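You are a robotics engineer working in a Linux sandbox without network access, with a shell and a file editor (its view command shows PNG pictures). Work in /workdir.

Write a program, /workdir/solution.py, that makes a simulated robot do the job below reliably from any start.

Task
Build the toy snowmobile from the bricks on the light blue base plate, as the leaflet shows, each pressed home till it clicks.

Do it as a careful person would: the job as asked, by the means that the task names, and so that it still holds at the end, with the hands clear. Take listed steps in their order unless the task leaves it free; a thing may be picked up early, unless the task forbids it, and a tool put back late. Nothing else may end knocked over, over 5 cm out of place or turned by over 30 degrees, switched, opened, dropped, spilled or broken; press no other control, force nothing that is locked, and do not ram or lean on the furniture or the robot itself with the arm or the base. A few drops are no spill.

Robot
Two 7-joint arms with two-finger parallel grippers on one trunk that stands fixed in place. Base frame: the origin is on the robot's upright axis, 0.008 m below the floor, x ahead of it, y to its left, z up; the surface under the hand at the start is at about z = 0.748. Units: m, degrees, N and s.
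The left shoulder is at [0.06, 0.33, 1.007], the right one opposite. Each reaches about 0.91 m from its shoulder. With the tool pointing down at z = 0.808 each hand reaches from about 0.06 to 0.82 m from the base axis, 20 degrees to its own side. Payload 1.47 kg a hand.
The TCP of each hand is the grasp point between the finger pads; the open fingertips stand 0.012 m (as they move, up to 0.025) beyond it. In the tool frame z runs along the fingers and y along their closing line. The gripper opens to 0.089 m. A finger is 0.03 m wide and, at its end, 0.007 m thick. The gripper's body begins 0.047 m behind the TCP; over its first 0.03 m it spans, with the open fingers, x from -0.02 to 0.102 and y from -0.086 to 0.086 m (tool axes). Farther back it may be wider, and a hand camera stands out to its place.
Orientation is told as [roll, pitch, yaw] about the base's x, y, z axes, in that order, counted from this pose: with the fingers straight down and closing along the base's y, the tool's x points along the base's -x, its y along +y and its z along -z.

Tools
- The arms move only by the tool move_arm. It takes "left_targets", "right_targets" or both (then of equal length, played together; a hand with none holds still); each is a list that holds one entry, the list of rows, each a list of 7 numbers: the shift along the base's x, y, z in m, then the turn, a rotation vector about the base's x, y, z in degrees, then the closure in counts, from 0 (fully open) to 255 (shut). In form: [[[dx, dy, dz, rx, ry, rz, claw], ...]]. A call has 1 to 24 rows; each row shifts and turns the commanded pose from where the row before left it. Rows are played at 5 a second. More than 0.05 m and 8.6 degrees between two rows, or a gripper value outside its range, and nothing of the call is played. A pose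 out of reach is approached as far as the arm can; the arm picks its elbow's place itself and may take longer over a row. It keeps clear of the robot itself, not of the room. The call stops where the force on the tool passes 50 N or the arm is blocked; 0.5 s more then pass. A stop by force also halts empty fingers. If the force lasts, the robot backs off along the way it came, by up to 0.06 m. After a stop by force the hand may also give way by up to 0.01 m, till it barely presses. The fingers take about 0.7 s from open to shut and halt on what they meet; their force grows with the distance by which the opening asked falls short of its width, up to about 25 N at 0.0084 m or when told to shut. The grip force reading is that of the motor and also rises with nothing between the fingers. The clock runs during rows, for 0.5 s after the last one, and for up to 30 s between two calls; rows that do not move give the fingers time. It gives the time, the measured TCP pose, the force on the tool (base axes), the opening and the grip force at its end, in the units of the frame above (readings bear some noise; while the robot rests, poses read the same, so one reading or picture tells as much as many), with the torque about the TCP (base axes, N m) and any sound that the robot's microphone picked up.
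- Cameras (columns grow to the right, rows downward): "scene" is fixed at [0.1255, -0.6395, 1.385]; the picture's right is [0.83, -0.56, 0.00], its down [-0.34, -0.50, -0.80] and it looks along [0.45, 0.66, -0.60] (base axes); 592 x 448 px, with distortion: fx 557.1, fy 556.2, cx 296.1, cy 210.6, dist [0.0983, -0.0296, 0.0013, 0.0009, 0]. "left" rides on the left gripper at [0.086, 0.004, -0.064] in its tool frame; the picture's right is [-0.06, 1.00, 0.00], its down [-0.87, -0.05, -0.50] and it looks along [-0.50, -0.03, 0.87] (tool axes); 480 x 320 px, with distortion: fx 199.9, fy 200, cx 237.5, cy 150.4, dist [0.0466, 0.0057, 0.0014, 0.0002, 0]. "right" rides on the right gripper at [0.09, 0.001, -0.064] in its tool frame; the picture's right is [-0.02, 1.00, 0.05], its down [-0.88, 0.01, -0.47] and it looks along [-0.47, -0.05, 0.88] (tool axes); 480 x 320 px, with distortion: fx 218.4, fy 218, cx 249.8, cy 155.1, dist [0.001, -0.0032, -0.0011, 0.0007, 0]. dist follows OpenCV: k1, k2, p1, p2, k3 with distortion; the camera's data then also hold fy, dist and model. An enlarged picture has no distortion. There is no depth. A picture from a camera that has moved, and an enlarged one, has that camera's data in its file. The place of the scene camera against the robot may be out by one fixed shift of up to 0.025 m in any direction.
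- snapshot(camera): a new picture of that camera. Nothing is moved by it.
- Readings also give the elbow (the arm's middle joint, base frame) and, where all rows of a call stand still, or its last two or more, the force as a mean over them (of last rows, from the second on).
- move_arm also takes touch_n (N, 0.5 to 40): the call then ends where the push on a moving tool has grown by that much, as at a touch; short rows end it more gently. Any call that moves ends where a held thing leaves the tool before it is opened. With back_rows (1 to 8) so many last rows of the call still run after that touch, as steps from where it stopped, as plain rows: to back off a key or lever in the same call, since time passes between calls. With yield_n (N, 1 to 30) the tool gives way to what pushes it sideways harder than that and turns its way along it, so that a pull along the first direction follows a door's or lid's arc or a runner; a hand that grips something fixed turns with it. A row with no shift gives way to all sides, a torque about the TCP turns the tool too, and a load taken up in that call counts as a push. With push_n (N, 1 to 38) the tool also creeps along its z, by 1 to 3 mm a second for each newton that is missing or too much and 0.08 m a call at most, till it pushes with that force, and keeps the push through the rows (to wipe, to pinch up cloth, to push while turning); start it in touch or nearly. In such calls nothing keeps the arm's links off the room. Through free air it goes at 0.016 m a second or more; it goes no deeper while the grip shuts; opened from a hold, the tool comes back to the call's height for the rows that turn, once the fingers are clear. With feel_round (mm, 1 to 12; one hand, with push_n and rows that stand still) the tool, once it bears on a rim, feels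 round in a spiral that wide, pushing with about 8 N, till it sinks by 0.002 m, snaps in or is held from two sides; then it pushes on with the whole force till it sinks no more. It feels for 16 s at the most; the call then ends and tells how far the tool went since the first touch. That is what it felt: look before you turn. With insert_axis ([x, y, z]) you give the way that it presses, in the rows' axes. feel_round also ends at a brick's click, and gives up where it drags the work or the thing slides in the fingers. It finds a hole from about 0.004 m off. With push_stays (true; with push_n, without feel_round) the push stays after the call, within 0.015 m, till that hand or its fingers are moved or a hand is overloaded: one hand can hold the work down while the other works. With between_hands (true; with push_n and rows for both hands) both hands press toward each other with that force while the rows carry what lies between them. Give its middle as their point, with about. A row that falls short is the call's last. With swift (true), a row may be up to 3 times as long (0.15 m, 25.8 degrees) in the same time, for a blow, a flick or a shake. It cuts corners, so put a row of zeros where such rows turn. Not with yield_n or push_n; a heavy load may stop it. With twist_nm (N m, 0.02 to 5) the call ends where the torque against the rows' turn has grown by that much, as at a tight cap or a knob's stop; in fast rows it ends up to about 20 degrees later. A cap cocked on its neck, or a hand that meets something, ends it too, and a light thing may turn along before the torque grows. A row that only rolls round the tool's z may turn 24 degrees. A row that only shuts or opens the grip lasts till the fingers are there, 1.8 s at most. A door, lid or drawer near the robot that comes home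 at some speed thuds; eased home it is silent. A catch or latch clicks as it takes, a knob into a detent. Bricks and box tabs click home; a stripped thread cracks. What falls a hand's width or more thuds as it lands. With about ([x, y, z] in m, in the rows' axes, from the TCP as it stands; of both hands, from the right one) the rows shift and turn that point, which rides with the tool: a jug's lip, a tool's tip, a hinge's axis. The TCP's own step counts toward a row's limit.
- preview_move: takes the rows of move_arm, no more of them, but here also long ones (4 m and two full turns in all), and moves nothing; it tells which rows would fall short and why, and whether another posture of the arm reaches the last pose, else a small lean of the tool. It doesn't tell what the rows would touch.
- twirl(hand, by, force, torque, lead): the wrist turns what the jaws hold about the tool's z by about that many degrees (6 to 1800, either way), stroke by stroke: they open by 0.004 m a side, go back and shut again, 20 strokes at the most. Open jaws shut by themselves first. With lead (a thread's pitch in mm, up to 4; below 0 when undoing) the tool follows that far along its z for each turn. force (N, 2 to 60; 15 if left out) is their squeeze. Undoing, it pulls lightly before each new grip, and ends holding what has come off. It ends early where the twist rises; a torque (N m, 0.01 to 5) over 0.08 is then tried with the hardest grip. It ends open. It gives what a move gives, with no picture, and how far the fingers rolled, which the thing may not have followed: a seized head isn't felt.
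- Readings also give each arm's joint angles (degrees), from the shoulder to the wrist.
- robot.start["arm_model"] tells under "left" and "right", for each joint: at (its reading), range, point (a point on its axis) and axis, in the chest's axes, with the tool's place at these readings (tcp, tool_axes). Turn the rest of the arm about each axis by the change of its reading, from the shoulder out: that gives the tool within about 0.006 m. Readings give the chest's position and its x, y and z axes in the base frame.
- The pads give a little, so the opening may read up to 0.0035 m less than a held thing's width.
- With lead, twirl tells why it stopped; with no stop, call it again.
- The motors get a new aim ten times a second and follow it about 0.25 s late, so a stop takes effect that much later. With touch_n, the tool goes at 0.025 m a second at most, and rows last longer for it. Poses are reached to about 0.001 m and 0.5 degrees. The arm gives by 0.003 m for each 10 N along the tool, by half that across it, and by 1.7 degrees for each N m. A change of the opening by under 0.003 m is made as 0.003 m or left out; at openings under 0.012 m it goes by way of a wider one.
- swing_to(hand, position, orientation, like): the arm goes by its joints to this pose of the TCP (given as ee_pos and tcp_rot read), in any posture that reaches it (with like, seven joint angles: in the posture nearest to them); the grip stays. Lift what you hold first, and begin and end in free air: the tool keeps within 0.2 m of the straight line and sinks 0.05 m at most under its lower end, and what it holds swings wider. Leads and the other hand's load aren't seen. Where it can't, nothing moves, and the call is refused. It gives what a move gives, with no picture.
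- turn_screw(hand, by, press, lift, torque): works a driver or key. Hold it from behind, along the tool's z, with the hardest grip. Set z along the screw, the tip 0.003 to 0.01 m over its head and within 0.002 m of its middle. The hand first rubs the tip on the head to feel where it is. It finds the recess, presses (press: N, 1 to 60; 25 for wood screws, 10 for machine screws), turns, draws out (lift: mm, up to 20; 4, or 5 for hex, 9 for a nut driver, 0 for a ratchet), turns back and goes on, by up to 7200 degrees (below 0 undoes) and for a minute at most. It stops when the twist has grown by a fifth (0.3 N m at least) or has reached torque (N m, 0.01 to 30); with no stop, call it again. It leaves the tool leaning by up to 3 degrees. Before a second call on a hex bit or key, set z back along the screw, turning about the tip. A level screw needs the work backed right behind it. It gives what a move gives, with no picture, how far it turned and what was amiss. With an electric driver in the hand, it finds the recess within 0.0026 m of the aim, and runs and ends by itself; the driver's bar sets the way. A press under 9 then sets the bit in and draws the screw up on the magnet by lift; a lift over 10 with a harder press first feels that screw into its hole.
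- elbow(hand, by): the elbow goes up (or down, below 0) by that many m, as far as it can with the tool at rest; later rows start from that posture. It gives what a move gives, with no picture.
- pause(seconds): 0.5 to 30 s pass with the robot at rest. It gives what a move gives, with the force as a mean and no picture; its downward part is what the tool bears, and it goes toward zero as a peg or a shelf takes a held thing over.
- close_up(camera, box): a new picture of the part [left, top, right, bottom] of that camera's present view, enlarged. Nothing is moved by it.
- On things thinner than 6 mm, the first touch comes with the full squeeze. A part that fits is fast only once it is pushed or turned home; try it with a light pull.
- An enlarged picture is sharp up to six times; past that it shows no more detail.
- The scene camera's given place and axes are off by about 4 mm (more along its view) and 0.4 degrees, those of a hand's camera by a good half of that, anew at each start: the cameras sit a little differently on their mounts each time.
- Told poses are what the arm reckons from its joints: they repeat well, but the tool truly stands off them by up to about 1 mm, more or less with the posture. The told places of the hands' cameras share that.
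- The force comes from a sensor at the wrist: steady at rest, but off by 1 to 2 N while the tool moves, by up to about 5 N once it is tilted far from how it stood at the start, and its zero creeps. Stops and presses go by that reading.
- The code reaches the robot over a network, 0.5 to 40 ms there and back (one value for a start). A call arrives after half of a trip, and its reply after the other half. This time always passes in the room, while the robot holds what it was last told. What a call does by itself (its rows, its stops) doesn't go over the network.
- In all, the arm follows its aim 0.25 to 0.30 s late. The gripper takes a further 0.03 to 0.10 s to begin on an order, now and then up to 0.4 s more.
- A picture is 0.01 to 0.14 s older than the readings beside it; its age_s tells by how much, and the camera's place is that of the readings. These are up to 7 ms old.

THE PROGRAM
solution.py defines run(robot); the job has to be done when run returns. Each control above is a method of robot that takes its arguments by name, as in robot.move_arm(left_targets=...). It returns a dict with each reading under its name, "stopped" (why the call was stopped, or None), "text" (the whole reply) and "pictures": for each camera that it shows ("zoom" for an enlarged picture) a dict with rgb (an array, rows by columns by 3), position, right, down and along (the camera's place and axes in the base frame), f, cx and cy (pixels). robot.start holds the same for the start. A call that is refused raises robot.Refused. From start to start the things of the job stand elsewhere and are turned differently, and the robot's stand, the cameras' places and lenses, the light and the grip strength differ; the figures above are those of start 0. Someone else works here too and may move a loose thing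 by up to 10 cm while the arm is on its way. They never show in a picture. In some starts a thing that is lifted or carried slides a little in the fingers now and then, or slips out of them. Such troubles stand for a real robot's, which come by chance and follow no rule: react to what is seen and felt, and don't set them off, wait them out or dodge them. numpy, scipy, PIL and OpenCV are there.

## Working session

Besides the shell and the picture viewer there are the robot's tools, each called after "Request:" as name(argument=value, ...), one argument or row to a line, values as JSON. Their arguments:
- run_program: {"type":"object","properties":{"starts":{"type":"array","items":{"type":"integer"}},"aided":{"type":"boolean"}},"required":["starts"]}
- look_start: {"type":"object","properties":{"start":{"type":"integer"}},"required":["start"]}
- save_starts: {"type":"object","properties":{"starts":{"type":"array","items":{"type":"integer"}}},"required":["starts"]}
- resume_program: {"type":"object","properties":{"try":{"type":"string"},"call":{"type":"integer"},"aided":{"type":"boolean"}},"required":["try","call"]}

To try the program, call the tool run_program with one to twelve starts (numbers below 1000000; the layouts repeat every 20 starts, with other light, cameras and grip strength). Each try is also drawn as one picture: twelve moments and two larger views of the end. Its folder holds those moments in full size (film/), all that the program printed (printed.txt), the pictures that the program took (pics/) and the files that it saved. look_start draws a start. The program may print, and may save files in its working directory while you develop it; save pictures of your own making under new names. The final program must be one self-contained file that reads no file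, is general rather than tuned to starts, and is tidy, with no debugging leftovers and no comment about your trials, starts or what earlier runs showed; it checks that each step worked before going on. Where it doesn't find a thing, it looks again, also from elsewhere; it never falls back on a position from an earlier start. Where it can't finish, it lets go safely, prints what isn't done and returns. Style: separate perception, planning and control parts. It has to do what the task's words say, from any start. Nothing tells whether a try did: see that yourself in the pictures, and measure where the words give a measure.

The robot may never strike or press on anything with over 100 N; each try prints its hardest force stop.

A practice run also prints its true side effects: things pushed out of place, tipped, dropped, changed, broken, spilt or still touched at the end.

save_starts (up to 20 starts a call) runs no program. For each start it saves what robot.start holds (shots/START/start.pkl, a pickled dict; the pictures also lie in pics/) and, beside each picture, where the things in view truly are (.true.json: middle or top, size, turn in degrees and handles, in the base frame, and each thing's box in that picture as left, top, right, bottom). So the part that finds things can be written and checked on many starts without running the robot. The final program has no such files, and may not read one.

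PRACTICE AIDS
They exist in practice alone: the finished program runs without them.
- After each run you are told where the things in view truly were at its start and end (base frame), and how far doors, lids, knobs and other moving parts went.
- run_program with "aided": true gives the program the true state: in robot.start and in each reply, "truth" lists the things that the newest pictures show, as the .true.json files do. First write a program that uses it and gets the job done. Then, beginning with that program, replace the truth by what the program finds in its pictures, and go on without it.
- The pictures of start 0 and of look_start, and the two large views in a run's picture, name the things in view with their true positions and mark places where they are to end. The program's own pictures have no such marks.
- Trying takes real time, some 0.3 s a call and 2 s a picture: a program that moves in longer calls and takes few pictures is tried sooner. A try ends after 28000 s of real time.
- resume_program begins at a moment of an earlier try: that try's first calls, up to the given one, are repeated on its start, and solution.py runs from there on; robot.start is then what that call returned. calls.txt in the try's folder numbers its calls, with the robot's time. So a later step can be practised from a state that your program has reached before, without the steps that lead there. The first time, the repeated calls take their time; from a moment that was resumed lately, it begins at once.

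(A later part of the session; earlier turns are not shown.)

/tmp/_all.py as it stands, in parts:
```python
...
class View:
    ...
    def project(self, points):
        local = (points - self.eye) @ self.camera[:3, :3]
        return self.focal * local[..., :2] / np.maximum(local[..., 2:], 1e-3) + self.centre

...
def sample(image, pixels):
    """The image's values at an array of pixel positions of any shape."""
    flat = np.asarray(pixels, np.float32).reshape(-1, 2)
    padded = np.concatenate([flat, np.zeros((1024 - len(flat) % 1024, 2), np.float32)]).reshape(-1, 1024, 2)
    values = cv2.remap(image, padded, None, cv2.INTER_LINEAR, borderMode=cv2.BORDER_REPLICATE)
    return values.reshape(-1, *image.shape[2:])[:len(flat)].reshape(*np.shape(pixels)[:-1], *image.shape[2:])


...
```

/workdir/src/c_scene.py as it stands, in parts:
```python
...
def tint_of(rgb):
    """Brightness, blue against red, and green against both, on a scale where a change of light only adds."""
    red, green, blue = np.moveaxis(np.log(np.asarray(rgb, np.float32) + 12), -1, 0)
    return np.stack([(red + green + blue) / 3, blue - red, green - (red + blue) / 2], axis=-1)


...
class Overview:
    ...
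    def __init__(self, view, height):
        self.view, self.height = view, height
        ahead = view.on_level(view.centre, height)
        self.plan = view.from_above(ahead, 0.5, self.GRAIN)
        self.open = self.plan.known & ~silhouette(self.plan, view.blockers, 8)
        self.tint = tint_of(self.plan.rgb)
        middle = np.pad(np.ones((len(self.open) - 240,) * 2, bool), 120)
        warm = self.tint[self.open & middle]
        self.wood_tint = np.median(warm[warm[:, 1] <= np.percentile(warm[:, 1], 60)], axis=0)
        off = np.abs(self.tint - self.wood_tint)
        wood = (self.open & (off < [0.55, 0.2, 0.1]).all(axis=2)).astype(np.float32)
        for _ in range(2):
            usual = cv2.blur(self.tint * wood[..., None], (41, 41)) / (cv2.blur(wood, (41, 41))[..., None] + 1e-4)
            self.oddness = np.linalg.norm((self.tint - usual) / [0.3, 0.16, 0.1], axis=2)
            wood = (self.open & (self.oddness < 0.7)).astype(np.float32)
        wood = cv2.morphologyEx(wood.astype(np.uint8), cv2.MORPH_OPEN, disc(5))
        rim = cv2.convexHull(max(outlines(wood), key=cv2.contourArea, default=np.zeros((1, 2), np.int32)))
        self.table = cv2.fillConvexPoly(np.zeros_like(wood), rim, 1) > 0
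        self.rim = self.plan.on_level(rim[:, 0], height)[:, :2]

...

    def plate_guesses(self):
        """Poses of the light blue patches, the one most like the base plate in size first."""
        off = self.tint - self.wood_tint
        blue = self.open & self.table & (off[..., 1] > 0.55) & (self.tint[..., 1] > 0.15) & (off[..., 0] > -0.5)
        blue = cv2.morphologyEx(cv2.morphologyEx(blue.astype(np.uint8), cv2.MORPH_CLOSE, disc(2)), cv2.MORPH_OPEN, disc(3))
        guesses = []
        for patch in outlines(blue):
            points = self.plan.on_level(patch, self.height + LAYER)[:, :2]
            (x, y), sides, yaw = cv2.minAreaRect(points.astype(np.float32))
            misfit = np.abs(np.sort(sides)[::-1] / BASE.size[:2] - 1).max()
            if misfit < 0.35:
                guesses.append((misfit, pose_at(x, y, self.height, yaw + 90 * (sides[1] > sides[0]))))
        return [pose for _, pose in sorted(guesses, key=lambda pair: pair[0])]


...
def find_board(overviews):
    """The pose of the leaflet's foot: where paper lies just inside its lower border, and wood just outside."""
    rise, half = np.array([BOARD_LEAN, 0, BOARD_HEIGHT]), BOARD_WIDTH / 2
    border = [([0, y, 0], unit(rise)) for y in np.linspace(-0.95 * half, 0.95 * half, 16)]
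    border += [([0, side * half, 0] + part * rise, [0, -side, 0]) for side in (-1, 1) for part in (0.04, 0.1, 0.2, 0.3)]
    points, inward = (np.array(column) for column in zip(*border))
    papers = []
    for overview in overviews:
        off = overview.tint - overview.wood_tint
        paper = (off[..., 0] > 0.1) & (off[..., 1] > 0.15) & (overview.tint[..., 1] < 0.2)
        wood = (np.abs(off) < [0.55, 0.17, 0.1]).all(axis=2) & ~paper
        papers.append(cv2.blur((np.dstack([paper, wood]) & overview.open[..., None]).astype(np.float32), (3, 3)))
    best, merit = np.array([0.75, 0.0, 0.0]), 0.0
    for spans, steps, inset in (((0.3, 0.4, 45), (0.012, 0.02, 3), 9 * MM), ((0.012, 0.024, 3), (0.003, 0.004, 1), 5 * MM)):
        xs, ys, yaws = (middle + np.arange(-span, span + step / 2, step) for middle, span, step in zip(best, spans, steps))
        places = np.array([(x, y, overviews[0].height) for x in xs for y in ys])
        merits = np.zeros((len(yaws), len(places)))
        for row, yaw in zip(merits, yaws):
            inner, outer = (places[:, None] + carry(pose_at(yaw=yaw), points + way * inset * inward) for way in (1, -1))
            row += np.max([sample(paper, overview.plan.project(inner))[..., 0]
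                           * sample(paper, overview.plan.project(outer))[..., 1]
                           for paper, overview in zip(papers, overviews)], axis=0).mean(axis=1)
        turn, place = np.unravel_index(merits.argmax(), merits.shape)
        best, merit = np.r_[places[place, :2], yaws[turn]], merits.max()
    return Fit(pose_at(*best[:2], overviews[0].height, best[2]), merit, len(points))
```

View /workdir/pics/a.png

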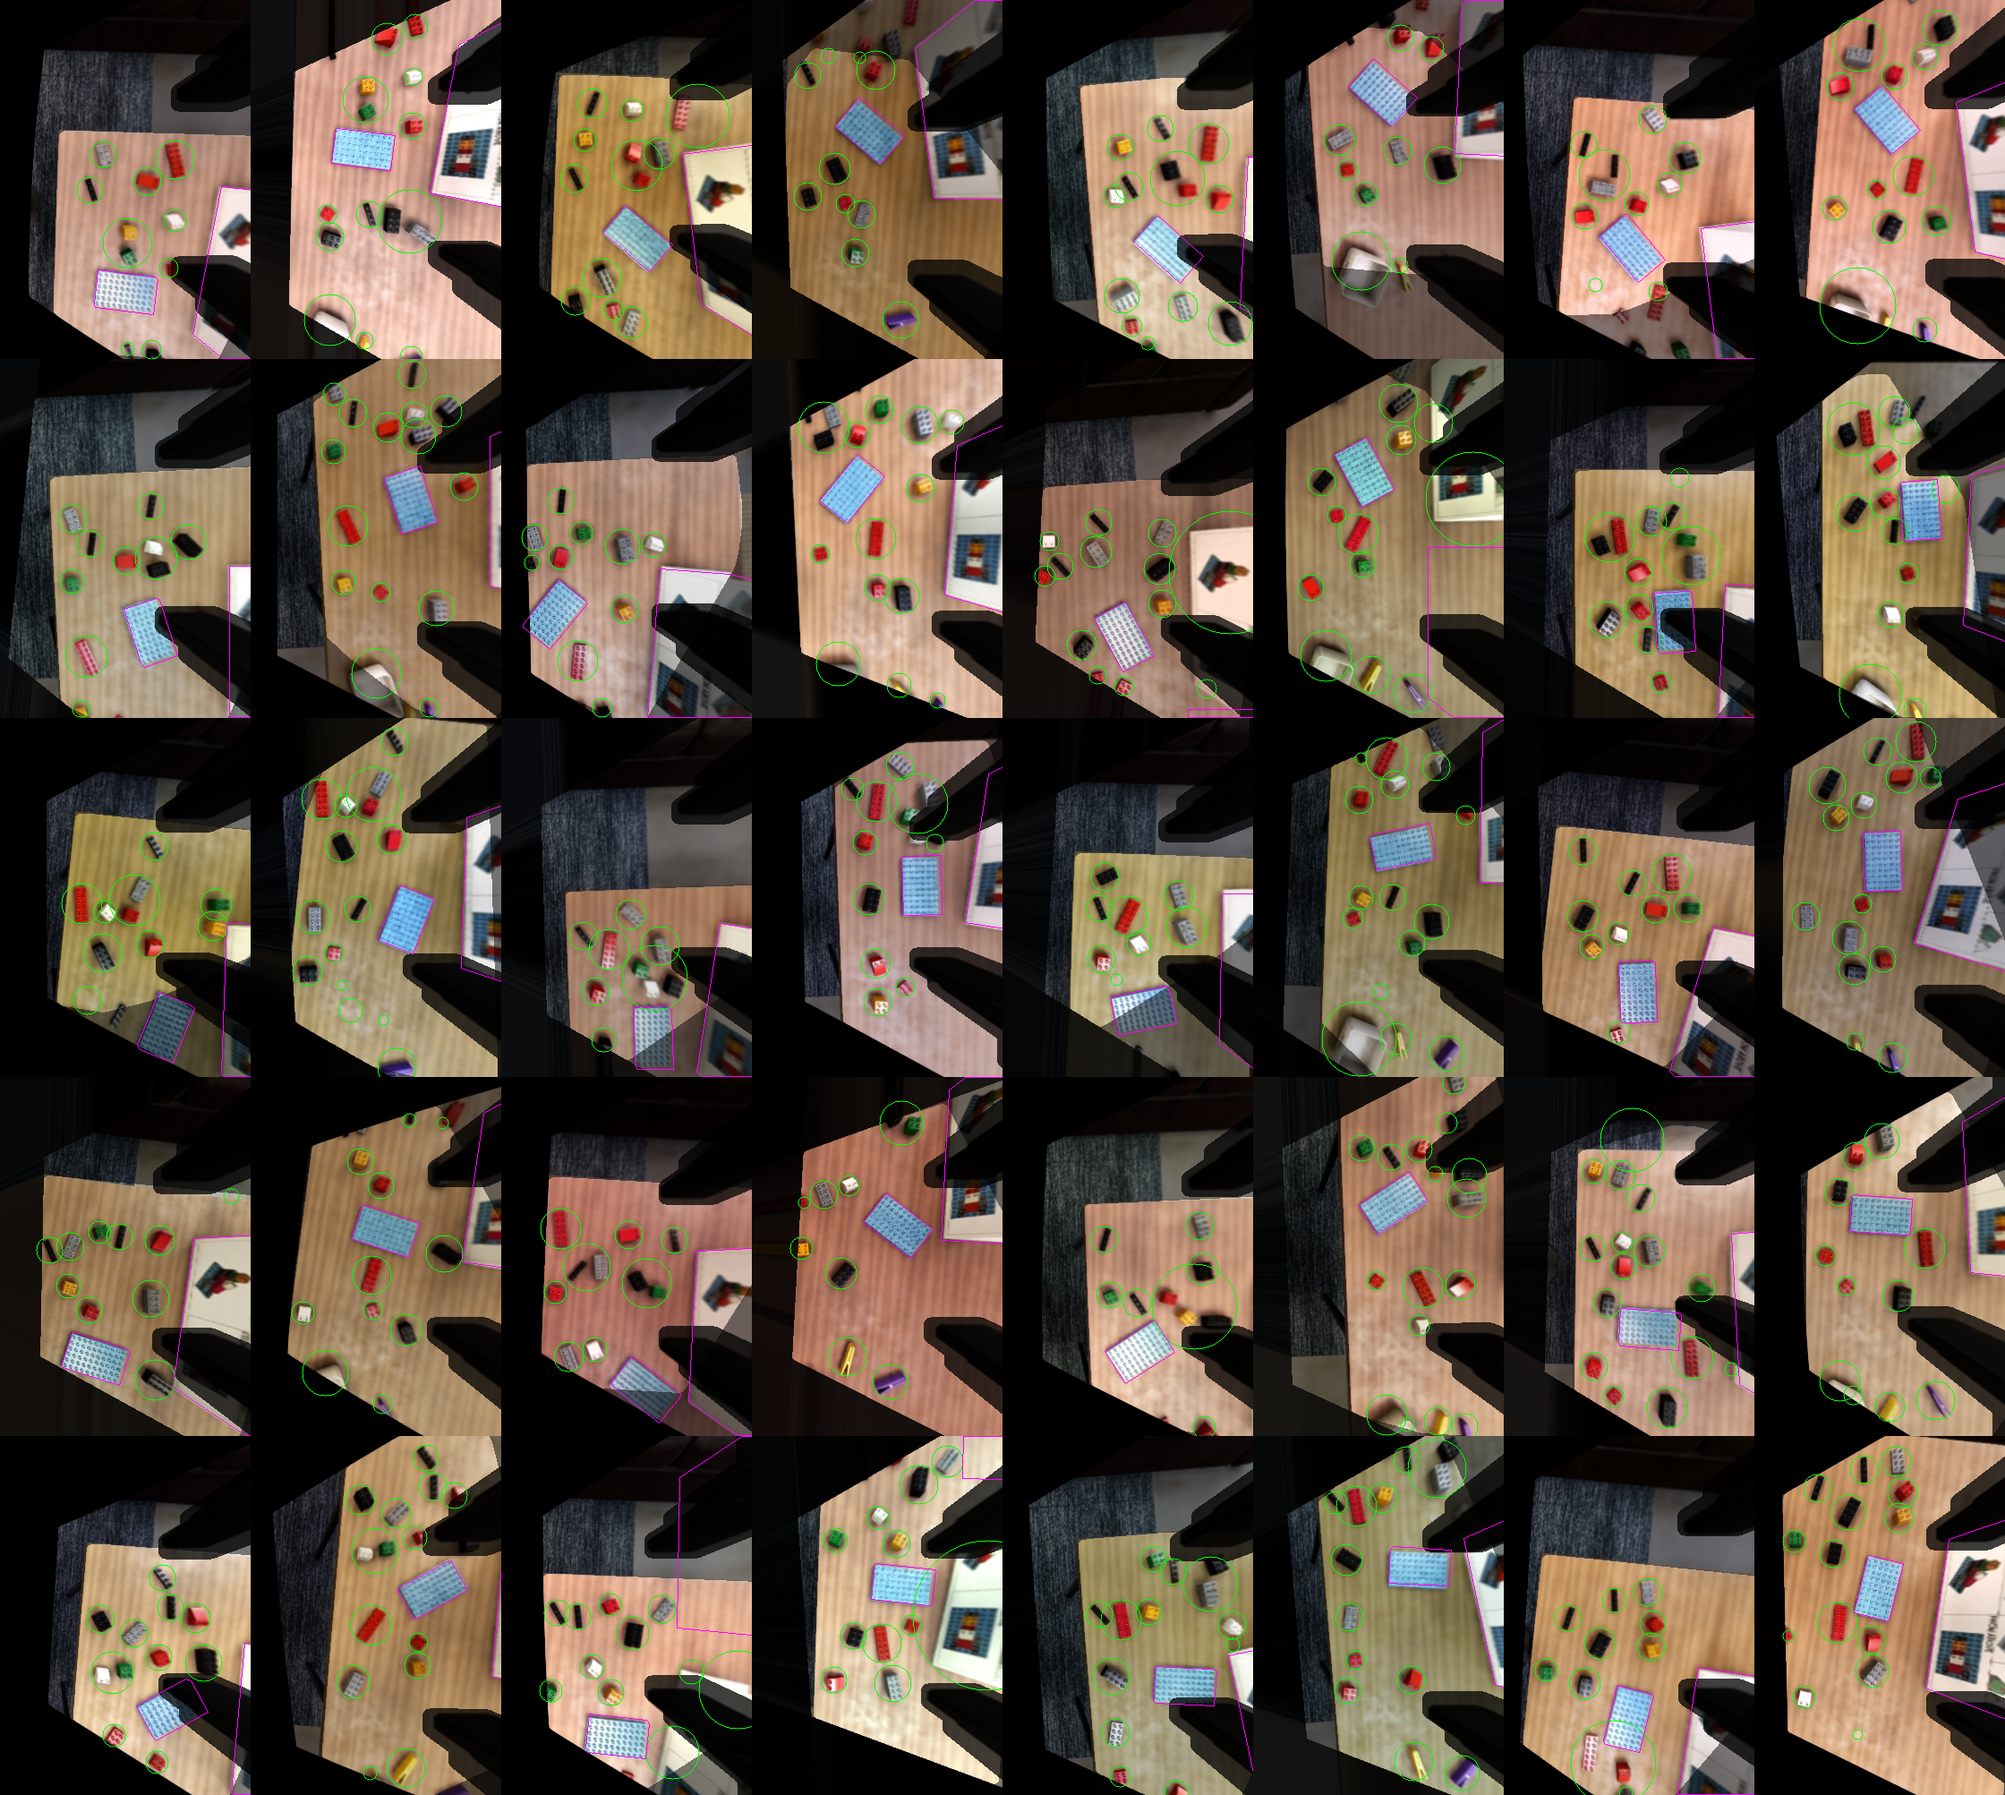

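```bash
cd /workdir && python3 - <<'EOF'
s=open('src/c_scene.py').read()
old=s[s.index("    papers = []"):s.index("    best, merit = np.array([0.75")]
s=s.replace(old,"")
old=s[s.index("            row += np.max("):s.index("        turn, place = np.unravel")]
s=s.replace(old,"            row += np.mean([overview.paper_edge(inner, outer) for overview in overviews], axis=(0, 2))\n")
s=s.replace('''    def plate_guesses(self):''','''    def paper_edge(self, inner, outer):
        """For pairs of points, from 0 to 1, how clearly paper shows at the first and wood at the second."""
        layers = np.dstack([self.tint - self.wood_tint, self.open]).astype(np.float32)
        paper, wood = (sample(layers, self.plan.project(points)) for points in (inner, outer))
        step = ((paper - wood)[..., :2] / 0.15).clip(0, 1).prod(axis=-1)
        return step * paper[..., 3] * wood[..., 3] * (np.abs(wood[..., :3]) < [0.7, 0.3, 0.15]).all(axis=-1)

    def plate_guesses(self):''')
s=s.replace("        self.tint = tint_of(self.plan.rgb)\n","        self.open[[0, -1]] = self.open[:, [0, -1]] = False\n        self.tint = tint_of(self.plan.rgb)\n")
open('src/c_scene.py','w').write(s)
EOF
python3 dev/t_scene.py | cut -c1-60
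```

```text
0 board 0.64 [] 0.5 plate [[-2.0, 2.0, -1.0]] extra 5 []
1 board 0.66 [[-0.0, -4.0, -1.0]] 0.5 plate [[-1.0, -0.0, -1
2 board 0.43 [] 0.5 plate [[-5.0, 2.0, -2.0], [-2.0, -7.0, -
3 board 0.56 [] 0.5 plate [[-6.0, -1.0, 1.0], [-3.0, -1.0, -
4 board 0.54 [] 0.5 plate [[-8.0, 3.0, 0.0], [-3.0, -1.0, 0.
5 board 0.59 [[-2.0, -3.0, -1.0]] 0.5 plate [[-4.0, 4.0, 1.0
6 board 0.62 [[-2.0, 2.0, 0.0]] 0.5 plate [[-3.0, -0.0, 0.0]
7 board 0.46 [] 0.5 plate [[-1.0, -3.0, 1.0]] extra 5 ['yell
8 board 0.52 [] 0.5 plate [[-1.0, -1.0, 1.0]] extra 5 []
9 board 0.57 [] 0.5 plate [[-4.0, 23.0, -1.0], [-6.0, -3.0, 
10 board 0.4 [] 0.5 plate [[-6.0, -6.0, 1.0]] extra 6 []
11 board 0.71 [] 0.6 plate [[-2.0, -2.0, -0.0], [-1.0, -1.0,
12 board 0.59 [] 0.5 plate [[-5.0, 1.0, -0.0], [-3.0, -2.0, 
13 board 0.61 [] 0.5 plate [[-16.0, 10.0, 1.0], [-1.0, 0.0, 
14 board 0.54 [] 0.5 plate [[-1.0, -3.0, 0.0]] extra 5 []
15 board 0.57 [] 0.5 plate [[-7.0, 8.0, -0.0], [-1.0, -2.0, 
16 board 0.56 [] 0.5 plate [[1.0, 2.0, -0.0]] extra 3 []
17 board 0.53 [[2.0, 1.0, 0.0]] 0.5 plate [[-6.0, -3.0, -0.0
18 board 0.46 [] 0.5 plate [[-3.0, 6.0, 3.0], [-6.0, -10.0, 
19 board 0.56 [[-2.0, 2.0, 0.0]] 0.5 plate [[0.0, 1.0, -0.0]
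```

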